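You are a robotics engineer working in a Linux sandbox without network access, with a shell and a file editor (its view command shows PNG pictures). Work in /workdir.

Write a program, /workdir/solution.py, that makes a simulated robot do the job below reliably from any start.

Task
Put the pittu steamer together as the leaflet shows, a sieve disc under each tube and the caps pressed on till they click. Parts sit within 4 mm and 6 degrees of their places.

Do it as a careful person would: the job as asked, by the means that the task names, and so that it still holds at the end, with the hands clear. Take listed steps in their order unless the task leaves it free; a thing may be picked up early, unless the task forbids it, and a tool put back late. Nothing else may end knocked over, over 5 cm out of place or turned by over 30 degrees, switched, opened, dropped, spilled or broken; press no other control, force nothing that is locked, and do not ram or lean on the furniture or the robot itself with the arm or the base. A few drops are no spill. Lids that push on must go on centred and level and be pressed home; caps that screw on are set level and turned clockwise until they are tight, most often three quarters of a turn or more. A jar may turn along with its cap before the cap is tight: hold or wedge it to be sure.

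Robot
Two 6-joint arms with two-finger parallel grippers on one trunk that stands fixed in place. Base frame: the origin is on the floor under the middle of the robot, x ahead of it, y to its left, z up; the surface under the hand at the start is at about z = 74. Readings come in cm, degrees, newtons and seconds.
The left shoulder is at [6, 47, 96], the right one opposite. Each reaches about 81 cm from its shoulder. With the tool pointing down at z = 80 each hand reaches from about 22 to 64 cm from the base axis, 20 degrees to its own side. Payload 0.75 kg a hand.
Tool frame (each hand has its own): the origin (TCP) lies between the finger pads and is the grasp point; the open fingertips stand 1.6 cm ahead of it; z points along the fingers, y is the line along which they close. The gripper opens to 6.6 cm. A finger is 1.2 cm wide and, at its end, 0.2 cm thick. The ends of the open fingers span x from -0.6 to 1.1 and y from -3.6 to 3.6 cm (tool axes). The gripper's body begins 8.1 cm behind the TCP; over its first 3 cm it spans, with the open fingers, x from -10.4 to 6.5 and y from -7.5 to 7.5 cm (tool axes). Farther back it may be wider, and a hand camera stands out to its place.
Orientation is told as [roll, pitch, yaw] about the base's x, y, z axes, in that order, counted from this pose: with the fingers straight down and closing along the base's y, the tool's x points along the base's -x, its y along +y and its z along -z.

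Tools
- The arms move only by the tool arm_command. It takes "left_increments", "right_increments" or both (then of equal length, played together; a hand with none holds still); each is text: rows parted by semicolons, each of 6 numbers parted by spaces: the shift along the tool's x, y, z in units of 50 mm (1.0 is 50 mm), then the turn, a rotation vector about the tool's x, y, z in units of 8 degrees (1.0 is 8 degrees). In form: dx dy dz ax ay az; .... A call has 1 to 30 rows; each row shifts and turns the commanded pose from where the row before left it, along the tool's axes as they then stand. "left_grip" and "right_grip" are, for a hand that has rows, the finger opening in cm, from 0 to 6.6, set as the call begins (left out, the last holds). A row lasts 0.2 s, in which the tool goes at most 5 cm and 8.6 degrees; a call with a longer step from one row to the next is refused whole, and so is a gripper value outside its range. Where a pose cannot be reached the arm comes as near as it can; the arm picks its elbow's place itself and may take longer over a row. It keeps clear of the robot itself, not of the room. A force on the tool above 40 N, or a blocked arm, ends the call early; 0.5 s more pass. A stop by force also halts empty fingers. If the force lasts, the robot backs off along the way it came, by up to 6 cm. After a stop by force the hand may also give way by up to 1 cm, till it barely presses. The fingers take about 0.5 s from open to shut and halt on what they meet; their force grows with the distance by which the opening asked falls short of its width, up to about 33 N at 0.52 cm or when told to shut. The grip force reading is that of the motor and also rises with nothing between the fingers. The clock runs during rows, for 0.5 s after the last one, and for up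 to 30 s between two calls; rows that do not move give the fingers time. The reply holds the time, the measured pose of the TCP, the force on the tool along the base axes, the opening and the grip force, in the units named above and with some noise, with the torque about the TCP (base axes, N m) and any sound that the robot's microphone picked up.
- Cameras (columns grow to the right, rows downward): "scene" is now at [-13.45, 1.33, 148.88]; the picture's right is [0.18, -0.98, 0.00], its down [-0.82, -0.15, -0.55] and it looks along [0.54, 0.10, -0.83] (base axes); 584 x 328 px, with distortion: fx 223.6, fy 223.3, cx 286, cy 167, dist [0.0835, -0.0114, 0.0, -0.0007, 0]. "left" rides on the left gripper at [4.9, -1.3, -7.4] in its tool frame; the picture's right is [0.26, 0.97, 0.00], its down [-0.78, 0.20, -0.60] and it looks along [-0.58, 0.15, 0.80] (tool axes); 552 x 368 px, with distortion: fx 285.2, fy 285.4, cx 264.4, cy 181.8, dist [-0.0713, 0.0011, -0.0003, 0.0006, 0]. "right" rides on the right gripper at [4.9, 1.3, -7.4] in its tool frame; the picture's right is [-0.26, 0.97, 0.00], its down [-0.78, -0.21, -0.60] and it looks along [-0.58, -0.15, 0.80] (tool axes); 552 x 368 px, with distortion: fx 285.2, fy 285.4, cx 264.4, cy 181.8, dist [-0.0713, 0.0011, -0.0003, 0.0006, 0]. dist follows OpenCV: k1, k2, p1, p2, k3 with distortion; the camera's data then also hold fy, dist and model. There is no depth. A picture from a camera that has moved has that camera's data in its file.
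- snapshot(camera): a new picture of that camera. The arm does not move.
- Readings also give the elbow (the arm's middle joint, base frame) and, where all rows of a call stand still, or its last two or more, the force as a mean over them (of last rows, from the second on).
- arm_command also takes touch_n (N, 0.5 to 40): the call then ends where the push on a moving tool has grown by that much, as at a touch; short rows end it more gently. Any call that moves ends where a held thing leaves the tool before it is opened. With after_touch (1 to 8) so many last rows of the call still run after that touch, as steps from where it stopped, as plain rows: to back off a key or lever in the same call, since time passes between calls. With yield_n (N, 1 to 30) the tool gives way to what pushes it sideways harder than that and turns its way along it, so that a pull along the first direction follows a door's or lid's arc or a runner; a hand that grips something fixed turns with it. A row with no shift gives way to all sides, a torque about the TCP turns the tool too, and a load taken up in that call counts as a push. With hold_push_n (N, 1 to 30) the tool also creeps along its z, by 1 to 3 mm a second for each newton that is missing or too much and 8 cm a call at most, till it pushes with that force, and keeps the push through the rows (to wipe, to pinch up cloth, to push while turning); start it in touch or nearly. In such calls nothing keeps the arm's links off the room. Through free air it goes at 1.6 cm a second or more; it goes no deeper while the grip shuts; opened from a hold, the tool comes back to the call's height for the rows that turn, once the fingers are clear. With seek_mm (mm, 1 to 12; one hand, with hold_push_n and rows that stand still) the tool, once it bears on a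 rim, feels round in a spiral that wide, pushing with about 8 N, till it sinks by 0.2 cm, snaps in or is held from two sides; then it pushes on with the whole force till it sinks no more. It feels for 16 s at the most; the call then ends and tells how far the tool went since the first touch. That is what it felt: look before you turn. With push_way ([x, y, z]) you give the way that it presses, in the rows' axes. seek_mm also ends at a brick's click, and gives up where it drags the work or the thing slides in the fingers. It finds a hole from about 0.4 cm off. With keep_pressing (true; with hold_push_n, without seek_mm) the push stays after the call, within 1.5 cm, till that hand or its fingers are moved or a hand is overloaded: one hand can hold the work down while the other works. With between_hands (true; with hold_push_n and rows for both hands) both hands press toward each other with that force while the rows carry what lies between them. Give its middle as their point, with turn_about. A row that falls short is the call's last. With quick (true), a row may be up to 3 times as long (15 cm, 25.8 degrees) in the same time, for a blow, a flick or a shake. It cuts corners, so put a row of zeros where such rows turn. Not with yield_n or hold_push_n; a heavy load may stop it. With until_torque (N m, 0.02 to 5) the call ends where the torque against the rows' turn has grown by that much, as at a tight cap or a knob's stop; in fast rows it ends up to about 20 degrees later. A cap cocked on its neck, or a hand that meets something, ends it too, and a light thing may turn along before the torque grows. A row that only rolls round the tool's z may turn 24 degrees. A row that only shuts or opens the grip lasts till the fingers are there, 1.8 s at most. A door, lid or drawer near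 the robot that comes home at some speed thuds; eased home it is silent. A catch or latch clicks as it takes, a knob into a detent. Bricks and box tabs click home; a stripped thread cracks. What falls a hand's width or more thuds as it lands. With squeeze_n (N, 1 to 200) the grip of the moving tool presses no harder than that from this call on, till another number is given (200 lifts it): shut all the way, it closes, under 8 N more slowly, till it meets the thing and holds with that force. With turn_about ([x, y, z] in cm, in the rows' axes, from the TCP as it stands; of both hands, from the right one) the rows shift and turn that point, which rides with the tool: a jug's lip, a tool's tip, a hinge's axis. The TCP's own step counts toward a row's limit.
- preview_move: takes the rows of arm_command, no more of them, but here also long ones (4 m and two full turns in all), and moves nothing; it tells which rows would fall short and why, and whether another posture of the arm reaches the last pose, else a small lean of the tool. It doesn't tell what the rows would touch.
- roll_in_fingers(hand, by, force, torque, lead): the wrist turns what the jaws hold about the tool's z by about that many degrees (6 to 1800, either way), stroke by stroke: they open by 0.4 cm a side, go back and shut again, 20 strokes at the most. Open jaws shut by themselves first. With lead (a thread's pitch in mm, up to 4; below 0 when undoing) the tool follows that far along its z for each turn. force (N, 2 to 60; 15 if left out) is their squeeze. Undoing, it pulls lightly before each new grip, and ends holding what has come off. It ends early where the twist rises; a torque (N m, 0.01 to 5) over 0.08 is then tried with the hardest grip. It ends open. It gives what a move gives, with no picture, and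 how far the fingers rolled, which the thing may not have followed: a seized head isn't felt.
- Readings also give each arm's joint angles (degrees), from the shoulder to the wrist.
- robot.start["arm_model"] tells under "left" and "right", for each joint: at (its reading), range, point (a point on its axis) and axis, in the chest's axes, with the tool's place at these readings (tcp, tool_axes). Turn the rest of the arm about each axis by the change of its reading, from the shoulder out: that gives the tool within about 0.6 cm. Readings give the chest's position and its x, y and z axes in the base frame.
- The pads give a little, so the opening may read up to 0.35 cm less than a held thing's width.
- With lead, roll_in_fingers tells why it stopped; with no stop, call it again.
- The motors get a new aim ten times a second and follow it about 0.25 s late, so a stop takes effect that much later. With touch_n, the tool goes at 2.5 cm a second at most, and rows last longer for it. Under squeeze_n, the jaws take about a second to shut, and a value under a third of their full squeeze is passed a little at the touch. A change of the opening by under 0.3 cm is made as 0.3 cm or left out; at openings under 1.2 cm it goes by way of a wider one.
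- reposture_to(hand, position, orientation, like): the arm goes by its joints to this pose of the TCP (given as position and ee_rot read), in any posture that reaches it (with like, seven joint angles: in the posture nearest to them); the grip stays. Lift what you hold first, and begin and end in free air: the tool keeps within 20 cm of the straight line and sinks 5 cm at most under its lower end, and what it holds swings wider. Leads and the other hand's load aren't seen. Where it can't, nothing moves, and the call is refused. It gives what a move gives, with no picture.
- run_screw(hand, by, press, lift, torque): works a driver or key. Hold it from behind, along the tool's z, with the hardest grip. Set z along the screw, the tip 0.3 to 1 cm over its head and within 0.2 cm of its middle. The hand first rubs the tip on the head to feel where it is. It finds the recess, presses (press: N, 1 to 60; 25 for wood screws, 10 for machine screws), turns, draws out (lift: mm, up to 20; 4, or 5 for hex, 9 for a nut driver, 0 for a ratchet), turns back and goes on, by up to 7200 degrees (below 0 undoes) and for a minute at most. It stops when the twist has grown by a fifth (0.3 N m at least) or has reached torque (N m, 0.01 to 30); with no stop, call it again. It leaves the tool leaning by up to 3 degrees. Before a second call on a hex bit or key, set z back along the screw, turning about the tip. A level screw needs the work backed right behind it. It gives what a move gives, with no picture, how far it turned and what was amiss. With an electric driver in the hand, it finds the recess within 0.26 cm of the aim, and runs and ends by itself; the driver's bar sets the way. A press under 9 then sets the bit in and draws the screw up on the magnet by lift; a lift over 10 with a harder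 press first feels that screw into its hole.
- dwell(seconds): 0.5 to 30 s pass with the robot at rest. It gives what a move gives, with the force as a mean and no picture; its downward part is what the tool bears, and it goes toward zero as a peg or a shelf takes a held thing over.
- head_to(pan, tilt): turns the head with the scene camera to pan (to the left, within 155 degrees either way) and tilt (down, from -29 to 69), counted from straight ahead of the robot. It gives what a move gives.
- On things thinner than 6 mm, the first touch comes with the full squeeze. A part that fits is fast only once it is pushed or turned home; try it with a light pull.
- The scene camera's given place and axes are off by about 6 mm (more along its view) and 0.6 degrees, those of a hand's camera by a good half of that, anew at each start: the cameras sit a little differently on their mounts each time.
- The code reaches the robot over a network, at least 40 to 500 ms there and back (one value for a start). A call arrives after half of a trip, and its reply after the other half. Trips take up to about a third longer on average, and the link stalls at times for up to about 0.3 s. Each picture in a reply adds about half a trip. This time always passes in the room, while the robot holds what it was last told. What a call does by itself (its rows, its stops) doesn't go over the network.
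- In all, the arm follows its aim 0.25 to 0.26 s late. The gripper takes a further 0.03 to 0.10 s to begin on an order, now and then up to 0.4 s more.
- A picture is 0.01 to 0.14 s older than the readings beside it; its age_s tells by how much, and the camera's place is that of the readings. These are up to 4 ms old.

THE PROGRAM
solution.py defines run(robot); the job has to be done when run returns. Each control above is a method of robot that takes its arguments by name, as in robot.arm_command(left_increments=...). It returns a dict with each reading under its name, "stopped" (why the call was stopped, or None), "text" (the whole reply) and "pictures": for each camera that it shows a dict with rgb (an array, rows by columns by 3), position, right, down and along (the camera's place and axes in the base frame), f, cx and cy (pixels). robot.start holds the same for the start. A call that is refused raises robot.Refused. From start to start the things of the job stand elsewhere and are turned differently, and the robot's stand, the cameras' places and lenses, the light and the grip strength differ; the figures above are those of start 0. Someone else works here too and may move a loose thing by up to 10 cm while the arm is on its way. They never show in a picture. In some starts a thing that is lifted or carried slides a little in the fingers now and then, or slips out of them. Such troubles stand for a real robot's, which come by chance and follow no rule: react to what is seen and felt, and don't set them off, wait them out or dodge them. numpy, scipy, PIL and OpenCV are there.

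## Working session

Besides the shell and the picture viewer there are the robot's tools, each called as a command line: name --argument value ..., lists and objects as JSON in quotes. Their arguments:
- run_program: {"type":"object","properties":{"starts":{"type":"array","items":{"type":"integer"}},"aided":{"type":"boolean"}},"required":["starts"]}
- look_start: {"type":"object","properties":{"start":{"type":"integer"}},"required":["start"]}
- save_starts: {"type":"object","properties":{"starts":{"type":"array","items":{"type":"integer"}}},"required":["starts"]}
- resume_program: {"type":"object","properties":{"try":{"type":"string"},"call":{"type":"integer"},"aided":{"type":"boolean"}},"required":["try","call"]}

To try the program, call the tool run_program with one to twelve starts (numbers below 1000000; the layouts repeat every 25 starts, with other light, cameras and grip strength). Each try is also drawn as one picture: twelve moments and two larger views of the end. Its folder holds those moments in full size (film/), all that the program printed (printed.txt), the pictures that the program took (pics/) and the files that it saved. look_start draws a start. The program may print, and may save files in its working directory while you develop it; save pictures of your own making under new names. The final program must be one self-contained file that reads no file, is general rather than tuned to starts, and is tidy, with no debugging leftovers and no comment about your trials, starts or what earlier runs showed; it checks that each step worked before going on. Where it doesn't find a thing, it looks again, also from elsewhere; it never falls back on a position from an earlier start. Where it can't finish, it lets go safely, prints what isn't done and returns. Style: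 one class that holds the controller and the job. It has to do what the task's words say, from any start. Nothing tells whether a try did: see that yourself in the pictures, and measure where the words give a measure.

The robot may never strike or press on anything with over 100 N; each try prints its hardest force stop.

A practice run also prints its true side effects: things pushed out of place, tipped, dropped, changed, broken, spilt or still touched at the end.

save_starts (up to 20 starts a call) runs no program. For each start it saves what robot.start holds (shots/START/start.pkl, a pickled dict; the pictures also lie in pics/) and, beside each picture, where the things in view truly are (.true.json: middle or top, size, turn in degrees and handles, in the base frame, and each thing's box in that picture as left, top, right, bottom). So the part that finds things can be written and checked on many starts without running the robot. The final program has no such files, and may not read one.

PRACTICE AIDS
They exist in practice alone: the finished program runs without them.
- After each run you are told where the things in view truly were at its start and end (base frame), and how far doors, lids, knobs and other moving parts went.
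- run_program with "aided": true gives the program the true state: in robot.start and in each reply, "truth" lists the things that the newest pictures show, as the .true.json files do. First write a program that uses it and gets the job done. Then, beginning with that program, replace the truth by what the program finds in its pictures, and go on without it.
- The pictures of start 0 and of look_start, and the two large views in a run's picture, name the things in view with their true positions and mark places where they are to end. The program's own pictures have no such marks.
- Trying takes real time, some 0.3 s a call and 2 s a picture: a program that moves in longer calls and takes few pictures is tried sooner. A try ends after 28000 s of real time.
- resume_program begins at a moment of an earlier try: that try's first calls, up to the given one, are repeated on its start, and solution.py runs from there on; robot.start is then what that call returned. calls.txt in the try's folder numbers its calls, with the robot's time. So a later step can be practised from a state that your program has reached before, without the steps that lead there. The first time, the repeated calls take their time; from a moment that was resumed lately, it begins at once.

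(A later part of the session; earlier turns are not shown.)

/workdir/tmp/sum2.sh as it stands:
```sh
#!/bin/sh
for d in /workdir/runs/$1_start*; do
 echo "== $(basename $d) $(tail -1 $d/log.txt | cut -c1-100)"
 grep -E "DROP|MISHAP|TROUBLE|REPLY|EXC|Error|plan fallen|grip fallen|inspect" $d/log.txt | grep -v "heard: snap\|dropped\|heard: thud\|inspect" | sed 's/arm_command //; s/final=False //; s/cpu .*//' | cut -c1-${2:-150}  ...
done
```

run_program --starts '[112,113,114,115,116,117,118,119,120,121,122,123]' --aided true

```text
start 112: the program ran to its end; ended at 926 s after 452 calls; force stops 0; side effects: none; picture: runs/025_start112/film.png
truly, at the start (base frame, cm): steamer pot middle [45.8, 11.0, 78.4], turned 93.0 degrees; steamer lid middle [42.5, 33.7, 77.0], turned 164.0 degrees; valve weight middle [28.9, 14.5, 75.2], turned 72.0 degrees; sieve disc middle [28.7, 1.5, 75.2], turned 110.0 degrees; pittu tube middle [57.6, -27.0, 80.2], turned -111.0 degrees; sieve disc middle [31.3, -13.5, 75.2], turned -12.0 degrees; pittu tube middle [63.2, 6.2, 80.2], turned -26.0 degrees; sieve disc middle [39.4, -14.1, 75.2], turned 167.0 degrees; pittu tube middle [56.2, -7.8, 80.2], turned 24.0 degrees; tube cap middle [39.2, -5.0, 75.7], turned 70.0 degrees; tube cap middle [55.4, -18.7, 75.7], turned 85.0 degrees; tube cap middle [41.6, -23.5, 75.7], turned -52.0 degrees; brass cockerel middle [36.0, -32.9, 77.4], turned -90.0 degrees; ribbed stem middle [34.0, -40.0, 76.1], turned 90.0 degrees
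truly, at the end (base frame, cm): steamer pot middle [45.8, 11.0, 78.4], turned 93.0 degrees; steamer lid middle [45.7, 11.1, 85.0], turned 157.0 degrees; valve weight middle [45.7, 11.2, 88.0], turned 84.0 degrees; pittu tube middle [43.6, 6.5, 89.6], turned -53.0 degrees; pittu tube middle [50.7, 11.7, 89.6], turned -28.0 degrees; pittu tube middle [42.6, 15.2, 89.6], turned 70.0 degrees; tube cap middle [50.7, 11.7, 96.4], turned 119.0 degrees; tube cap middle [42.6, 15.2, 96.4], turned 131.0 degrees; tube cap middle [43.6, 6.4, 96.4], turned -15.0 degrees; bulbous stem middle [34.0, -47.0, 76.8], turned 90.0 degrees; ribbed stem middle [34.0, -40.0, 76.1], turned 90.0 degrees; brass cockerel middle [36.0, -32.9, 77.4], turned -90.0 degrees; lamp foot middle [44.0, -61.0, 83.1], turned 90.0 degrees; five-armed crown middle [49.1, -41.5, 75.1], turned -90.0 degrees; oil cup middle [34.0, -75.0, 75.1], turned 90.0 degrees; oil cup middle [44.4, -75.0, 75.1], turned 90.0 degrees
The steamer is put together.
cpu 97

start 113: the program ran to its end; ended at 812 s after 433 calls; force stops 0; side effects: none; picture: runs/025_start113/film.png
truly, at the start (base frame, cm): steamer pot middle [46.0, -4.4, 78.4], turned 87.0 degrees; steamer lid middle [62.4, 17.2, 77.0], turned 94.0 degrees; valve weight middle [27.8, 9.4, 75.2], turned -22.0 degrees; sieve disc middle [32.1, -14.6, 75.2], turned 90.0 degrees; pittu tube middle [66.7, -32.5, 80.2], turned -31.0 degrees; sieve disc middle [57.0, -19.2, 75.2], turned -58.0 degrees; pittu tube middle [67.6, -20.6, 80.2], turned -78.0 degrees; sieve disc middle [37.2, -20.9, 75.2], turned 180.0 degrees; pittu tube middle [69.7, -7.2, 80.2], turned -58.0 degrees; tube cap middle [46.6, -19.2, 75.7], turned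 -82.0 degrees; tube cap middle [56.8, -30.4, 75.7], turned 87.0 degrees; tube cap middle [43.4, -34.9, 75.7], turned -25.0 degrees; brass cockerel middle [41.0, -47.9, 77.4], turned -90.0 degrees; ribbed stem middle [39.0, -55.0, 76.1], turned 90.0 degrees; five-armed crown middle [54.1, -56.5, 75.1], turned -90.0 degrees; bulbous stem middle [39.0, -62.0, 76.8], turned 90.0 degrees
truly, at the end (base frame, cm): steamer pot middle [46.0, -4.4, 78.4], turned 87.0 degrees; steamer lid middle [45.9, -4.5, 85.0], turned 58.0 degrees; sieve disc middle [50.3, -2.2, 84.4], turned 84.0 degrees; pittu tube middle [50.4, -2.2, 89.6], turned 5.0 degrees; sieve disc middle [41.5, -1.8, 84.4], turned -80.0 degrees; pittu tube middle [41.6, -1.9, 89.6], turned -49.0 degrees; sieve disc middle [45.7, -9.6, 84.4], turned -147.0 degrees; pittu tube middle [45.7, -9.6, 89.6], turned -15.0 degrees; tube cap middle [45.7, -9.6, 96.4], turned -88.0 degrees; tube cap middle [50.4, -2.2, 96.4], turned 114.0 degrees; tube cap middle [41.6, -1.9, 96.4], turned 8.0 degrees; brass cockerel middle [41.0, -47.9, 77.4], turned -90.0 degrees; ribbed stem middle [39.0, -55.0, 76.1], turned 90.0 degrees; bulbous stem middle [39.0, -62.0, 76.8], turned 90.0 degrees; five-armed crown middle [54.1, -56.5, 75.1], turned -90.0 degrees
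truly, parts that move: light switch rocker turns from -7 (shut) to 7 (open) degrees: 7 at the start, 7 to 7 on the way, 7 at the end
The steamer is put together.
cpu 108

start 114: the program ran to its end; ended at 755 s after 428 calls; force stops 0; side effects: none; picture: runs/025_start114/film.png
truly, at the start (base frame, cm): steamer pot middle [38.0, 25.2, 78.4], turned 98.0 degrees; steamer lid middle [50.3, 47.4, 77.0], turned -87.0 degrees; valve weight middle [30.4, 51.1, 75.2], turned 71.0 degrees; sieve disc middle [32.6, 10.1, 75.2], turned 101.0 degrees; pittu tube middle [58.8, 11.4, 80.2], turned 6.0 degrees; sieve disc middle [27.3, -2.2, 75.2], turned -155.0 degrees; pittu tube middle [60.1, 2.9, 80.2], turned -175.0 degrees; sieve disc middle [35.7, 1.6, 75.2], turned 113.0 degrees; pittu tube middle [66.5, -12.1, 80.2], turned 132.0 degrees; tube cap middle [54.1, 20.4, 75.7], turned 90.0 degrees; tube cap middle [51.0, 2.1, 75.7], turned -51.0 degrees; tube cap middle [55.7, -9.8, 75.7], turned 90.0 degrees; brass cockerel middle [36.0, -17.9, 77.4], turned -90.0 degrees; ribbed stem middle [34.0, -25.0, 76.1], turned 90.0 degrees; five-armed crown middle [49.1, -26.5, 75.1], turned -90.0 degrees; bulbous stem middle [34.0, -32.0, 76.8], turned 90.0 degrees
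truly, at the end (base frame, cm): steamer pot middle [38.0, 25.2, 78.4], turned 98.0 degrees; steamer lid middle [38.1, 25.1, 85.0], turned -77.0 degrees; valve weight middle [38.0, 25.1, 88.0], turned 33.0 degrees; pittu tube middle [43.0, 26.3, 89.6], turned 6.0 degrees; pittu tube middle [36.5, 20.2, 89.6], turned -177.0 degrees; pittu tube middle [34.5, 28.8, 89.6], turned 178.0 degrees; tube cap middle [43.0, 26.3, 96.4], turned 90.0 degrees; tube cap middle [36.5, 20.2, 96.4], turned -47.0 degrees; tube cap middle [34.5, 28.8, 96.4], turned 125.0 degrees; lamp foot middle [44.0, -46.0, 83.1], turned 90.0 degrees; bulbous stem middle [34.0, -32.0, 76.8], turned 90.0 degrees; oil cup middle [34.0, -60.0, 75.1], turned 90.0 degrees; oil cup middle [44.4, -60.0, 75.1], turned 90.0 degrees; ribbed stem middle [34.0, -25.0, 76.1], turned 90.0 degrees; oil cup middle [39.2, -67.6, 75.1], turned 90.0 degrees; oil cup middle [54.8, -60.0, 75.1], turned 90.0 degrees
The steamer is put together.
cpu 75

start 115: the program ran to its end; ended at 1177 s after 518 calls; force stops 0; side effects: none; picture: runs/025_start115/film.png
truly, at the start (base frame, cm): steamer pot middle [44.0, 9.5, 78.4], turned 90.0 degrees; steamer lid middle [51.4, 31.7, 77.0], turned 5.0 degrees; valve weight middle [26.2, 19.8, 75.2], turned -45.0 degrees; sieve disc middle [62.9, 5.7, 75.2], turned 92.0 degrees; pittu tube middle [58.4, 14.7, 80.2], turned -170.0 degrees; sieve disc middle [52.8, -25.0, 75.2], turned -59.0 degrees; pittu tube middle [52.0, -11.6, 80.2], turned 95.0 degrees; sieve disc middle [44.8, -8.4, 75.2], turned -93.0 degrees; pittu tube middle [60.4, -7.3, 80.2], turned -69.0 degrees; tube cap middle [28.0, 7.9, 75.7], turned 94.0 degrees; tube cap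 middle [33.9, -16.6, 75.7], turned -70.0 degrees; tube cap middle [42.8, -26.0, 75.7], turned 102.0 degrees; brass cockerel middle [36.0, -32.9, 77.4], turned -90.0 degrees; ribbed stem middle [34.0, -40.0, 76.1], turned 90.0 degrees; five-armed crown middle [49.1, -41.5, 75.1], turned -90.0 degrees
truly, at the end (base frame, cm): steamer pot middle [46.0, 22.9, 78.4], turned 89.0 degrees; steamer lid middle [46.1, 23.0, 85.0], turned -65.0 degrees; valve weight middle [46.1, 23.0, 88.0], turned -38.0 degrees; pittu tube middle [50.7, 25.1, 89.6], turned -166.0 degrees; pittu tube middle [45.6, 17.9, 89.6], turned 131.0 degrees; pittu tube middle [41.9, 25.9, 89.6], turned -35.0 degrees; tube cap middle [50.7, 25.1, 96.4], turned 129.0 degrees; tube cap middle [45.6, 17.9, 96.4], turned -38.0 degrees; tube cap middle [41.9, 25.9, 96.4], turned 161.0 degrees; bulbous stem middle [34.0, -47.0, 76.8], turned 90.0 degrees; ribbed stem middle [34.0, -40.0, 76.1], turned 90.0 degrees; brass cockerel middle [36.0, -32.9, 77.4], turned -90.0 degrees; lamp foot middle [44.0, -61.0, 83.1], turned 90.0 degrees; five-armed crown middle [49.1, -41.5, 75.1], turned -90.0 degrees; oil cup middle [34.0, -75.0, 75.1], turned 90.0 degrees
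The steamer is put together.
cpu 145

start 116: the program ran to its end; ended at 948 s after 488 calls; force stops 0; side effects: none; picture: runs/025_start116/film.png
truly, at the start (base frame, cm): steamer pot middle [41.9, 10.7, 78.4], turned 80.0 degrees; steamer lid middle [50.6, 34.4, 77.0], turned -18.0 degrees; valve weight middle [29.7, 30.7, 75.2], turned -113.0 degrees; sieve disc middle [26.0, -14.2, 75.2], turned 171.0 degrees; pittu tube middle [59.8, 4.8, 80.2], turned 71.0 degrees; sieve disc middle [36.5, -7.9, 75.2], turned 50.0 degrees; pittu tube middle [48.7, -6.5, 80.2], turned 6.0 degrees; sieve disc middle [42.7, -20.9, 75.2], turned 168.0 degrees; pittu tube middle [64.2, -19.3, 80.2], turned 21.0 degrees; tube cap middle [59.1, 17.5, 75.7], turned -83.0 degrees; tube cap middle [51.5, -19.6, 75.7], turned -5.0 degrees; tube cap middle [58.4, -5.2, 75.7], turned -129.0 degrees; brass cockerel middle [36.0, -32.9, 77.4], turned -90.0 degrees; ribbed stem middle [34.0, -40.0, 76.1], turned 90.0 degrees; five-armed crown middle [49.1, -41.5, 75.1], turned -90.0 degrees; bulbous stem middle [34.0, -47.0, 76.8], turned 90.0 degrees
truly, at the end (base frame, cm): steamer pot middle [41.9, 10.7, 78.4], turned 80.0 degrees; steamer lid middle [41.9, 10.8, 85.0], turned -64.0 degrees; valve weight middle [41.9, 10.8, 88.0], turned -124.0 degrees; pittu tube middle [37.6, 13.6, 89.6], turned 95.0 degrees; pittu tube middle [41.5, 5.7, 89.6], turned 36.0 degrees; pittu tube middle [46.5, 13.1, 89.6], turned 79.0 degrees; tube cap middle [41.5, 5.7, 96.4], turned -117.0 degrees; tube cap middle [46.5, 13.1, 96.4], turned 47.0 degrees; tube cap middle [37.6, 13.6, 96.4], turned -100.0 degrees; bulbous stem middle [34.0, -47.0, 76.8], turned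 90.0 degrees; ribbed stem middle [34.0, -40.0, 76.1], turned 90.0 degrees; brass cockerel middle [36.0, -32.9, 77.4], turned -90.0 degrees; lamp foot middle [44.0, -61.0, 83.1], turned 90.0 degrees; five-armed crown middle [49.1, -41.5, 75.1], turned -90.0 degrees; oil cup middle [34.0, -75.0, 75.1], turned 90.0 degrees; oil cup middle [44.4, -75.0, 75.1], turned 90.0 degrees
The steamer is put together.
cpu 124

start 117: the program ran to its end; ended at 787 s after 414 calls; force stops 0; side effects: none; picture: runs/025_start117/film.png
truly, at the start (base frame, cm): steamer pot middle [47.3, 20.6, 78.4], turned 84.0 degrees; steamer lid middle [47.0, 44.2, 77.0], turned 76.0 degrees; valve weight middle [31.3, 33.1, 75.2], turned 31.0 degrees; sieve disc middle [30.5, -0.8, 75.2], turned 109.0 degrees; pittu tube middle [51.9, -7.5, 80.2], turned -5.0 degrees; sieve disc middle [30.8, 13.8, 75.2], turned 140.0 degrees; pittu tube middle [62.7, -15.0, 80.2], turned 17.0 degrees; sieve disc middle [26.7, -14.5, 75.2], turned -60.0 degrees; pittu tube middle [39.5, 4.1, 80.2], turned -177.0 degrees; tube cap middle [43.5, -16.9, 75.7], turned -82.0 degrees; tube cap middle [62.0, 1.1, 75.7], turned 134.0 degrees; tube cap middle [49.5, 5.5, 75.7], turned -169.0 degrees; brass cockerel middle [36.0, -22.9, 77.4], turned -90.0 degrees; ribbed stem middle [34.0, -30.0, 76.1], turned 90.0 degrees; bulbous stem middle [34.0, -37.0, 76.8], turned 90.0 degrees; five-armed crown middle [49.1, -31.5, 75.1], turned -90.0 degrees
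truly, at the end (base frame, cm): steamer pot middle [47.3, 20.6, 78.4], turned 84.0 degrees; steamer lid middle [47.4, 20.6, 85.0], turned 48.0 degrees; valve weight middle [47.4, 20.6, 88.0], turned 27.0 degrees; pittu tube middle [46.3, 15.6, 89.6], turned 26.0 degrees; pittu tube middle [43.6, 24.0, 89.6], turned 64.0 degrees; pittu tube middle [52.2, 22.1, 89.6], turned -152.0 degrees; tube cap middle [46.3, 15.6, 96.4], turned -39.0 degrees; tube cap middle [43.6, 24.0, 96.4], turned -179.0 degrees; tube cap middle [52.2, 22.1, 96.4], turned -154.0 degrees; bulbous stem middle [34.0, -37.0, 76.8], turned 90.0 degrees; lamp foot middle [44.0, -51.0, 83.1], turned 90.0 degrees; ribbed stem middle [34.0, -30.0, 76.1], turned 90.0 degrees; oil cup middle [34.0, -65.0, 75.1], turned 90.0 degrees; oil cup middle [44.4, -65.0, 75.1], turned 90.0 degrees; brass cockerel middle [36.0, -22.9, 77.4], turned -90.0 degrees; five-armed crown middle [49.1, -31.5, 75.1], turned -90.0 degrees
The steamer is put together.
cpu 122

start 118: the program ran to its end; ended at 1114 s after 468 calls; force stops 0; side effects: none; picture: runs/025_start118/film.png
truly, at the start (base frame, cm): steamer pot middle [43.4, 9.1, 78.4], turned 90.0 degrees; steamer lid middle [49.3, 31.9, 77.0], turned -170.0 degrees; valve weight middle [26.3, 20.1, 75.2], turned -144.0 degrees; sieve disc middle [57.4, 17.3, 75.2], turned 80.0 degrees; pittu tube middle [61.7, 5.2, 80.2], turned 37.0 degrees; sieve disc middle [31.6, -5.5, 75.2], turned 92.0 degrees; pittu tube middle [60.1, -23.4, 80.2], turned 168.0 degrees; sieve disc middle [34.6, -16.3, 75.2], turned 155.0 degrees; pittu tube middle [51.7, -13.4, 80.2], turned -113.0 degrees; tube cap middle [39.7, -6.6, 75.7], turned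 116.0 degrees; tube cap middle [45.9, -23.9, 75.7], turned 5.0 degrees; brass cockerel middle [36.0, -32.9, 77.4], turned -90.0 degrees; ribbed stem middle [34.0, -40.0, 76.1], turned 90.0 degrees; leaflet middle [80.2, 15.2, 87.3], turned -84.0 degrees
truly, at the end (base frame, cm): steamer pot middle [43.3, 9.1, 78.4], turned 90.0 degrees; steamer lid middle [43.3, 8.9, 85.0], turned 164.0 degrees; valve weight middle [43.3, 8.9, 88.0], turned -138.0 degrees; pittu tube middle [39.8, 12.6, 89.6], turned 55.0 degrees; pittu tube middle [41.8, 4.0, 89.6], turned -139.0 degrees; pittu tube middle [48.2, 10.1, 89.6], turned -63.0 degrees; tube cap middle [41.8, 4.0, 96.4], turned 150.0 degrees; tube cap middle [39.8, 12.6, 96.4], turned -149.0 degrees; tube cap middle [48.2, 10.1, 96.4], turned 59.0 degrees; bulbous stem middle [34.0, -47.0, 76.8], turned 90.0 degrees; ribbed stem middle [34.0, -40.0, 76.1], turned 90.0 degrees; brass cockerel middle [36.0, -32.9, 77.4], turned -90.0 degrees; lamp foot middle [44.0, -61.0, 83.1], turned 90.0 degrees; five-armed crown middle [49.1, -41.5, 75.1], turned -90.0 degrees; oil cup middle [34.0, -75.0, 75.1], turned 90.0 degrees
truly, parts that move: light switch rocker turns from -7 (shut) to 7 (open) degrees: 7 at the start, 7 to 7 on the way, 7 at the end
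The steamer is put together.
cpu 103

start 119: the program ran to its end; ended at 882 s after 475 calls; force stops 0; side effects: none; picture: runs/025_start119/film.png
truly, at the start (base frame, cm): steamer pot middle [48.6, 14.1, 78.4], turned 93.0 degrees; steamer lid middle [56.9, 36.6, 77.0], turned -15.0 degrees; valve weight middle [42.2, 33.8, 75.2], turned -48.0 degrees; sieve disc middle [31.1, 9.8, 75.2], turned 78.0 degrees; pittu tube middle [66.3, 0.1, 80.2], turned -81.0 degrees; sieve disc middle [31.7, -7.3, 75.2], turned 111.0 degrees; pittu tube middle [67.3, -11.8, 80.2], turned -176.0 degrees; sieve disc middle [42.0, -2.5, 75.2], turned 28.0 degrees; pittu tube middle [52.6, -19.5, 80.2], turned -126.0 degrees; tube cap middle [51.7, -0.6, 75.7], turned 91.0 degrees; tube cap middle [53.6, -10.6, 75.7], turned 83.0 degrees; tube cap middle [31.5, -15.8, 75.7], turned -40.0 degrees; brass cockerel middle [41.0, -27.9, 77.4], turned -90.0 degrees; ribbed stem middle [39.0, -35.0, 76.1], turned 90.0 degrees; bulbous stem middle [39.0, -42.0, 76.8], turned 90.0 degrees; five-armed crown middle [54.1, -36.5, 75.1], turned -90.0 degrees
truly, at the end (base frame, cm): steamer pot middle [48.6, 14.1, 78.4], turned 93.0 degrees; steamer lid middle [48.6, 14.1, 85.0], turned -55.0 degrees; valve weight middle [48.5, 14.2, 88.0], turned -65.0 degrees; pittu tube middle [43.9, 16.3, 89.6], turned -8.0 degrees; pittu tube middle [52.8, 17.0, 89.6], turned -131.0 degrees; pittu tube middle [49.0, 9.1, 89.6], turned -93.0 degrees; tube cap middle [43.9, 16.3, 96.4], turned 102.0 degrees; tube cap middle [52.8, 17.0, 96.4], turned 54.0 degrees; tube cap middle [49.0, 9.1, 96.4], turned -12.0 degrees; bulbous stem middle [39.0, -42.0, 76.8], turned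 90.0 degrees; ribbed stem middle [39.0, -35.0, 76.1], turned 90.0 degrees; lamp foot middle [49.0, -56.0, 83.1], turned 90.0 degrees; brass cockerel middle [41.0, -27.9, 77.4], turned -90.0 degrees; oil cup middle [39.0, -70.0, 75.1], turned 90.0 degrees; five-armed crown middle [54.1, -36.5, 75.1], turned -90.0 degrees; oil cup middle [49.4, -70.0, 75.1], turned 90.0 degrees
The steamer is put together.
cpu 99

start 120: the program ran to its end; ended at 800 s after 383 calls; force stops 0; side effects: none; picture: runs/025_start120/film.png
truly, at the start (base frame, cm): steamer pot middle [36.0, 27.7, 78.4], turned 102.0 degrees; steamer lid middle [47.3, 50.2, 77.0], turned 178.0 degrees; valve weight middle [35.3, 44.5, 75.2], turned 93.0 degrees; sieve disc middle [27.6, 7.6, 75.2], turned 85.0 degrees; pittu tube middle [55.8, 29.6, 80.2], turned 13.0 degrees; sieve disc middle [41.7, 1.5, 75.2], turned -88.0 degrees; pittu tube middle [38.9, -12.0, 80.2], turned -23.0 degrees; sieve disc middle [28.2, -5.5, 75.2], turned 122.0 degrees; pittu tube middle [48.2, -12.4, 80.2], turned 36.0 degrees; tube cap middle [47.2, 9.0, 75.7], turned -7.0 degrees; tube cap middle [38.3, 9.6, 75.7], turned -8.0 degrees; tube cap middle [52.1, 1.0, 75.7], turned 77.0 degrees; brass cockerel middle [31.0, -17.9, 77.4], turned -90.0 degrees; ribbed stem middle [29.0, -25.0, 76.1], turned 90.0 degrees; bulbous stem middle [29.0, -32.0, 76.8], turned 90.0 degrees; five-armed crown middle [44.1, -26.5, 75.1], turned -90.0 degrees
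truly, at the end (base frame, cm): steamer pot middle [36.0, 27.7, 78.4], turned 102.0 degrees; steamer lid middle [36.0, 27.7, 85.0], turned 172.0 degrees; valve weight middle [36.0, 27.7, 88.0], turned 58.0 degrees; pittu tube middle [40.7, 29.7, 89.6], turned 6.0 degrees; pittu tube middle [35.3, 22.6, 89.6], turned 5.0 degrees; pittu tube middle [32.0, 30.8, 89.6], turned 78.0 degrees; tube cap middle [40.7, 29.7, 96.4], turned 10.0 degrees; tube cap middle [35.3, 22.6, 96.4], turned 1.0 degrees; tube cap middle [32.0, 30.8, 96.4], turned 88.0 degrees; lamp foot middle [39.0, -46.0, 83.1], turned 90.0 degrees; bulbous stem middle [29.0, -32.0, 76.8], turned 90.0 degrees; oil cup middle [29.0, -60.0, 75.1], turned 90.0 degrees; oil cup middle [39.4, -60.0, 75.1], turned 90.0 degrees; oil cup middle [34.2, -67.6, 75.1], turned 90.0 degrees; ribbed stem middle [29.0, -25.0, 76.1], turned 90.0 degrees; oil cup middle [49.8, -60.0, 75.1], turned 90.0 degrees
The steamer is put together.
cpu 66

start 121: the program ran to its end; ended at 859 s after 491 calls; force stops 0; side effects: none; picture: runs/025_start121/film.png
truly, at the start (base frame, cm): steamer pot middle [44.0, 9.5, 78.4], turned 90.0 degrees; steamer lid middle [35.8, 32.8, 77.0], turned 48.0 degrees; valve weight middle [31.5, 5.2, 75.2], turned 93.0 degrees; sieve disc middle [59.1, 1.3, 75.2], turned 119.0 degrees; pittu tube middle [59.2, 15.2, 80.2], turned -168.0 degrees; sieve disc middle [33.7, -15.1, 75.2], turned -151.0 degrees; pittu tube middle [60.8, -9.2, 80.2], turned -83.0 degrees; sieve disc middle [32.9, -26.0, 75.2], turned 18.0 degrees; pittu tube middle [53.1, -10.5, 80.2], turned -6.0 degrees; tube cap middle [28.8, -3.5, 75.7], turned 107.0 degrees; tube cap middle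 [42.0, -4.8, 75.7], turned 78.0 degrees; tube cap middle [48.2, -27.5, 75.7], turned -95.0 degrees; brass cockerel middle [36.0, -32.9, 77.4], turned -90.0 degrees; ribbed stem middle [34.0, -40.0, 76.1], turned 90.0 degrees
truly, at the end (base frame, cm): steamer pot middle [45.8, 13.1, 78.4], turned 89.0 degrees; steamer lid middle [45.8, 13.2, 85.0], turned 30.0 degrees; valve weight middle [45.8, 13.2, 88.0], turned 157.0 degrees; pittu tube middle [51.0, 13.2, 89.6], turned -177.0 degrees; pittu tube middle [43.3, 17.6, 89.6], turned -37.0 degrees; pittu tube middle [43.2, 8.7, 89.6], turned 38.0 degrees; tube cap middle [51.0, 13.2, 96.4], turned 135.0 degrees; tube cap middle [43.2, 8.7, 96.4], turned 102.0 degrees; tube cap middle [43.3, 17.6, 96.4], turned -40.0 degrees; bulbous stem middle [34.0, -47.0, 76.8], turned 90.0 degrees; ribbed stem middle [34.0, -40.0, 76.1], turned 90.0 degrees; brass cockerel middle [36.0, -32.9, 77.4], turned -90.0 degrees; lamp foot middle [44.0, -61.0, 83.1], turned 90.0 degrees; five-armed crown middle [49.1, -41.5, 75.1], turned -90.0 degrees; oil cup middle [34.0, -75.0, 75.1], turned 90.0 degrees
The steamer is put together.
cpu 92

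start 122: the program ran to its end; ended at 1113 s after 581 calls; force stops 0; side effects: none; picture: runs/025_start122/film.png
truly, at the start (base frame, cm): steamer pot middle [48.8, 15.4, 78.4], turned 89.0 degrees; steamer lid middle [49.6, 36.2, 77.0], turned -87.0 degrees; valve weight middle [35.7, 23.8, 75.2], turned 51.0 degrees; sieve disc middle [29.8, 3.7, 75.2], turned -86.0 degrees; pittu tube middle [64.7, 16.4, 80.2], turned 127.0 degrees; sieve disc middle [42.2, -1.9, 75.2], turned -85.0 degrees; pittu tube middle [61.0, -5.2, 80.2], turned 129.0 degrees; sieve disc middle [36.0, -20.2, 75.2], turned 179.0 degrees; pittu tube middle [59.2, -22.7, 80.2], turned -31.0 degrees; tube cap middle [40.8, -12.4, 75.7], turned -59.0 degrees; tube cap middle [65.0, 3.4, 75.7], turned 7.0 degrees; tube cap middle [49.9, -19.4, 75.7], turned -18.0 degrees; brass cockerel middle [41.0, -27.9, 77.4], turned -90.0 degrees; ribbed stem middle [39.0, -35.0, 76.1], turned 90.0 degrees
truly, at the end (base frame, cm): steamer pot middle [50.6, 24.9, 78.4], turned 87.0 degrees; steamer lid middle [50.5, 25.0, 85.0], turned -82.0 degrees; valve weight middle [50.5, 24.9, 88.0], turned 47.0 degrees; pittu tube middle [55.5, 25.7, 89.6], turned 133.0 degrees; pittu tube middle [47.3, 29.0, 89.6], turned 154.0 degrees; pittu tube middle [48.6, 20.2, 89.6], turned 38.0 degrees; tube cap middle [48.6, 20.2, 96.4], turned -82.0 degrees; tube cap middle [55.5, 25.7, 96.4], turned 52.0 degrees; tube cap middle [47.3, 29.0, 96.4], turned 131.0 degrees; bulbous stem middle [39.0, -42.0, 76.8], turned 90.0 degrees; ribbed stem middle [39.0, -35.0, 76.1], turned 90.0 degrees; lamp foot middle [49.0, -56.0, 83.1], turned 90.0 degrees; brass cockerel middle [41.0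, -27.9, 77.4], turned -90.0 degrees; oil cup middle [39.0, -70.0, 75.1], turned 90.0 degrees; five-armed crown middle [54.1, -36.5, 75.1], turned -90.0 degrees; oil cup middle [49.4, -70.0, 75.1], turned 90.0 degrees
The steamer is put together.
cpu 130

start 123: the program ran to its end; ended at 2256 s after 816 calls; force stops 0; side effects: steamer cap1 on the floor; picture: runs/025_start123/film.png
truly, at the start (base frame, cm): steamer pot middle [49.0, 14.5, 78.4], turned 90.0 degrees; steamer lid middle [57.0, 36.1, 77.0], turned -73.0 degrees; valve weight middle [28.2, 21.6, 75.2], turned -156.0 degrees; sieve disc middle [52.0, -10.9, 75.2], turned -170.0 degrees; pittu tube middle [64.8, 9.1, 80.2], turned -75.0 degrees; sieve disc middle [59.0, 0.8, 75.2], turned 81.0 degrees; pittu tube middle [56.0, -23.4, 80.2], turned 97.0 degrees; sieve disc middle [50.7, -3.8, 75.2], turned -6.0 degrees; pittu tube middle [30.7, -7.8, 80.2], turned 152.0 degrees; tube cap middle [68.5, -16.2, 75.7], turned 0.0 degrees; tube cap middle [41.2, -7.4, 75.7], turned -106.0 degrees; tube cap middle [64.8, -6.5, 75.7], turned -87.0 degrees; brass cockerel middle [41.0, -27.9, 77.4], turned -90.0 degrees; ribbed stem middle [39.0, -35.0, 76.1], turned 90.0 degrees; bulbous stem middle [39.0, -42.0, 76.8], turned 90.0 degrees; five-armed crown middle [54.1, -36.5, 75.1], turned -90.0 degrees
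truly, at the end (base frame, cm): steamer pot middle [49.0, 14.5, 78.4], turned 90.0 degrees; steamer lid middle [48.9, 14.5, 85.0], turned -78.0 degrees; valve weight middle [48.9, 14.5, 88.0], turned -145.0 degrees; pittu tube middle [53.8, 15.5, 89.6], turned -67.0 degrees; pittu tube middle [45.5, 18.2, 89.6], turned 158.0 degrees; pittu tube middle [47.3, 9.6, 89.6], turned 173.0 degrees; tube cap middle [53.8, 15.5, 96.4], turned 28.0 degrees; tube cap middle [47.3, 9.6, 96.4], turned -72.0 degrees; bulbous stem middle [39.0, -42.0, 76.8], turned 90.0 degrees; ribbed stem middle [39.0, -35.0, 76.1], turned 90.0 degrees; brass cockerel middle [41.0, -27.9, 77.4], turned -90.0 degrees; lamp foot middle [49.0, -56.0, 83.1], turned 90.0 degrees; oil cup middle [39.0, -70.0, 75.1], turned 90.0 degrees; five-armed crown middle [54.1, -36.5, 75.1], turned -90.0 degrees; oil cup middle [49.4, -70.0, 75.1], turned 90.0 degrees
Stopped, because a cap was not found. Not in place: cap.
cpu 601
```

```bash
cd /workdir; sh tmp/sum2.sh 025 130 8; grep -n "MISHAP" runs/025_start123/log.txt | head -3
```

```text
== 025_start112 452 DONE
== 025_start113 433 DONE
 43 MISHAP the lid is not where it was
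248 MISHAP the tube has slipped
== 025_start114 428 DONE
144   REPLY stopped in row 6 (left hand): the held thing left the tool; the commanded pose is now the measured one stopped in row 
144 MISHAP the left arm was stopped: stopped in row 6 (left hand): the held thing left the tool; the commanded pose is now the mea
== 025_start115 518 DONE
421 MISHAP the cap is not where it was
== 025_start116 488 DONE
419 MISHAP the cap is not where it was
== 025_start117 414 DONE
== 025_start118 468 DONE
== 025_start119 475 DONE
378 MISHAP the cap is not where it was
== 025_start120 383 DONE
 65 MISHAP the valve is not where it was
== 025_start121 491 DONE
297   REPLY stopped in row 3 (left hand): the held thing left the tool; the commanded pose is now the measured one stopped in row 
297 MISHAP the left arm was stopped: stopped in row 3 (left hand): the held thing left the tool; the commanded pose is now the mea
== 025_start122 581 DONE
412   REPLY stopped in row 3 (left hand): the held thing left the tool; the commanded pose is now the measured one stopped in row 
412 MISHAP the left arm was stopped: stopped in row 3 (left hand): the held thing left the tool; the commanded pose is now the mea
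420 plan fallen cap cost=9.7 right tilt=-83 [32.8  7.1 76.4] sw57 sl-138 r0 [ 32.  -12.   76.7] sw0 sl-45 r0 
427 grip fallen cap 5.46 31.3 [0.31 0.76 0.43 0.12 0.15 0.2 ] [0.25 0.73 0.42 0.14 0.14 0.26]
500 MISHAP the left arm was stopped: stopped in row 13 (left hand): the held thing left the tool; the commanded pose is now the me
508 plan fallen cap cost=36.4 left tilt=-137 [48.7  9.7 76.4] sw-39 sl-137 r-10 [44.   4.  76.7] sw15 sl-137 r0 
517 grip fallen cap 5.49 31.2 [0.3  0.67 0.51 0.13 0.17 0.22] [0.25 0.8  0.43 0.14 0.14 0.28]
528 plan fallen cap cost=9.8 left tilt=-92 [44.1  4.  76.4] sw15 sl-137 r0 [36.   8.  76.7] sw-65 sl-45 r0 
== 025_start123 816 FAILED
 43 MISHAP the lid is not where it was
381 MISHAP the left arm was stopped: stopped in row 6 (left hand): the held thing left the tool; the commanded pose is now the mea
548 TROUBLE a cap was not found
83: 43 MISHAP the lid is not where it was
411:381 MISHAP the left arm was stopped: stopped in row 6 (left hand): the held thing left the tool; the commanded pose is now the measured one
```

```bash
cd /workdir && for a in "123 368 392" "122 398 418" "122 488 504" "121 286 305" "114 134 152" "113 236 254"; do set -- $a; echo "== $1"; awk -v a=$2 -v b=$3 '$1>=a && $1<=b' runs/025_start$1/log.txt | grep -v " fit \| try \|pickmiss" | sed 's/pot\[[^e]*e\[[^]]*\]//; s/stopped in row \([0-9]*\) (left hand): the held thing left the tool; the commanded pose is now the measured one/SLIP\1/g' | cut -c1-170 | head -14; done
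```

```text
== 123
370   true  tube[45.5, 18.2, 89.6] t0/0 e[0.98 1.11 0.11]
370 seated True False [ 0.02 -0.01  0.02] 0.3
370 plan cap cost=2.0 left tilt=20 final=True [42.7 -6.4 74. ] sw0 sl0 r0 [54.9 16.8 94.8] sw0 sl0 r0 cpu 93
370 travel left [1.4, 4.1] short 0 top 100.85 14
374   true 
376   true 
378 grip cap 1.43 32.5 [0.33 0.72 0.33 0.12 0.1  0.23] [0.25 0.77 0.36 0.1  0.08 0.26]
380   true  cap*[41.0, -7.2, 77.6] t2/1 e[ 1.44  1.03 -0.04] in[1.31 0.   3.94]
380 travel left [1.6, 2.0] short 0 top 104.02 11
381   REPLY arm_command SLIP6 heard: thud, thud | SLIP6 0.0 6.6
381 MISHAP the left arm was stopped: SLIP6
382   REPLY arm_command None heard: thud 0.0 6.6
382 TROUBLE the left arm was stopped: SLIP6
382 travel left [4.8, 19.5] short 0 top 108.0 30
== 122
399 travel left [14.8, 4.6] short 0 top 107.96 30
403   true 
405   true 
409 grip cap 1.41 30.8 [0.31 0.76 0.43 0.12 0.15 0.2 ] [0.25 0.74 0.43 0.14 0.14 0.27]
411   true  cap*[38.1, -2.1, 77.4] t1/2 e[-0.16  0.18  0.02] in[ 0.45 -0.02  4.27]
411 travel left [1.4, 2.0] short 0 top 102.7 11
412   REPLY arm_command SLIP3 SLIP3 0.0 3.42
412 MISHAP the left arm was stopped: SLIP3
413 TROUBLE the left arm was stopped: SLIP3
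413 travel left [6.8, 15.7] short 0 top 108.0 30
415 travel right [14.6, 18.0] short 0 top 107.9 23
418   LOST ['cap']
418   true  ODD cap[33.3, 6.3, 75.7] t137
418 travel right [18.0, 17.3] short 0 top 104.18 13
== 122
488 travel left [14.7, 4.6] short 0 top 108.02 30
492   true 
494   true 
496 grip cap 1.44 31.0 [0.31 0.71 0.48 0.12 0.17 0.21] [0.25 0.8  0.43 0.14 0.14 0.28]
498   true  cap*[38.2, -2.0, 77.8] t1/1 e[-0.2   0.21 -0.05] in[0.41 0.01 3.9 ]
498 travel left [1.8, 0.8] short 0 top 105.44 15
500   REPLY arm_command SLIP13 heard: thud | SLIP13 0.0 3.42
500 MISHAP the left arm was stopped: SLIP13
501 TROUBLE the left arm was stopped: SLIP13
501 travel left [10.3, 6.1] short 0 top 110.43 6
504   LOST ['cap']
504   true  ODD cap[48.8, 10.2, 75.7] t137
504 travel left [6.1, 4.0] short 0 top 104.07 13
== 121
287   true 
287 plan tube cost=1.0 left tilt=10 final=True [60. 24. 74.] sw0 sl0 r0 [51.3 12.3 83.4] sw0 sl0 r0 cpu 64
287 travel left [2.0, 2.9] short 0 top 91.55 5
290   true 
292   true 
296 grip tube 4.77 32.9 [0.29 0.79 0.39 0.12 0.13 0.28] [0.22 0.77 0.29 0.12 0.15 0.23]
297   REPLY arm_command SLIP3 SLIP3 0.0 2.96
297 MISHAP the left arm was stopped: SLIP3
298 TROUBLE the left arm was stopped: SLIP3
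298 travel left [4.9, 9.5] short 0 top 98.0 6
301   true 
301 plan tube cost=1.0 left tilt=10 final=True [60.1 24.2 74. ] sw0 sl0 r0 [51.3 12.3 83.4] sw0 sl0 r0 cpu 66
301 travel left [9.8, 2.9] short 0 top 98.3 6
304   true 
== 114
134   true  disc[36.6, 20.2, 84.4] t0/1 e[0.07 0.56 0.02]
134 seated True False [-0.04  0.02 -0.03] 0.53
134 plan disc cost=2.0 left tilt=0 final=True [32.6 10.7 74. ] sw-15 sl0 r0 [34.7 29.3 83.3] sw0 sl0 r0 cpu 31
134 travel left [1.7, 1.9] short 0 top 90.29 10
137   true 
139   true 
141 grip disc 1.05 32.9 [0.27 0.64 0.43 0.11 0.13 0.33] [0.32 0.59 0.36 0.11 0.11 0.26]
143   true  disc*[32.8, 10.2, 77.5] t0/0 e[-0.08  0.54 -0.06] in[0.36 0.02 2.65]
143 travel left [1.5, 2.0] short 0 top 90.89 9
144   REPLY arm_command SLIP6 SLIP6 0.0 6.6
144 MISHAP the left arm was stopped: SLIP6
145 TROUBLE the left arm was stopped: SLIP6
145 travel left [6.7, 8.0] short 0 top 98.0 7
148 nook 0.72 0.34 [-3.11  4.35]
== 113
237   true  tube[41.6, -1.8, 89.6] t0/0 e[ 0.08 -0.81  0.1 ]
237 seated True False [ 0.01 -0.13  0.03] 0.17
237 plan tube cost=8.3 right tilt=55 final=False [69.7 -8.4 74. ] sw0 sl0 r0 [ 56. -18.  74.] sw15 sl0 r0 cpu 76
237 travel right [1.8, 2.6] short 0 top 101.41 17
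241   true 
243   true 
245 grip tube 4.77 30.0 [0.27 0.75 0.37 0.11 0.12 0.35] [0.21 0.87 0.36 0.15 0.13 0.33]
247   true  tube*[69.6, -7.4, 82.1] t1/1 e[-0.04 -1.19 -0.07] in[9.05 0.12 7.22]
248   true  tube*[69.6, -7.4, 82.1] t1/1 e[-0.04 -1.19 -0.07] in[9.05 0.12 7.22]
248 MISHAP the tube has slipped
248 travel right [1.6, 1.8] short 0 top 87.54 4
250   true  tube*[69.7, -7.2, 82.5] t0/1 e[-0.09 -1.22 -0.14] in[9.21 0.16 7.13]
251 down [0.25 0.27 0.44] [2.0, 1.3, -0.3]
252 down [0.12 0.24 0.35] [6.8, 5.1, -3.3]
```

```bash
cd /workdir && awk '$1>=241 && $1<=275' runs/025_start113/log.txt | grep -v " true \| try " | cut -c1-150 | head -30; cd tmp; python3 rp.py 025_start113 243 247 250 255 >/dev/null
```

```text
241 fit tube 0.60/0.6
243 fit tube 0.58/0.9
244 pickmiss [-0.01 -0.02 -0.  ]
245 grip tube 4.77 30.0 [0.27 0.75 0.37 0.11 0.12 0.35] [0.21 0.87 0.36 0.15 0.13 0.33]
247 fit tube 0.41/0.7
248 fit tube 0.42/0.8
248 MISHAP the tube has slipped
248 travel right [1.6, 1.8] short 0 top 87.54 4
250 fit tube 0.46/0.6
251 down [0.25 0.27 0.44] [2.0, 1.3, -0.3]
252 down [0.12 0.24 0.35] [6.8, 5.1, -3.3]
255 fit tube 0.60/0.6
255 TROUBLE the tube has slipped
255 plan tube cost=9.0 right tilt=55 final=False [69.9 -8.2 74. ] sw0 sl0 r0 [ 36. -20.  74.] sw-30 sl0 r0 cpu 81
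255 travel right [1.8, 2.6] short 0 top 89.56 4
258 fit tube 0.62/0.6
260 fit tube 0.57/0.9
261 pickmiss [-0.01  0.01 -0.05]
262 grip tube 4.78 30.4 [0.27 0.75 0.37 0.11 0.12 0.35] [0.21 0.91 0.36 0.15 0.13 0.26]
264 fit tube 0.44/0.9
265 fit tube 0.43/0.9
265 MISHAP the tube has slipped
265 travel right [2.1, 1.8] short 0 top 87.96 4
267 fit tube 0.51/0.5
268 down [ 0.13 -0.12  0.27] [2.2, 0.7, 0.6]
269 down [ 0.06 -0.08  0.23] [-11.1, -7.5, 1.2]
272 fit tube 0.56/0.6
272 TROUBLE the tube has slipped
272 plan tube cost=9.5 right tilt=60 final=False [70.3 -8.2 74. ] sw0 sl0 r0 [ 36. -20.  74.] sw30 sl0 r0 cpu 85
272 travel right [1.8, 2.9] short 0 top 89.0 4
```

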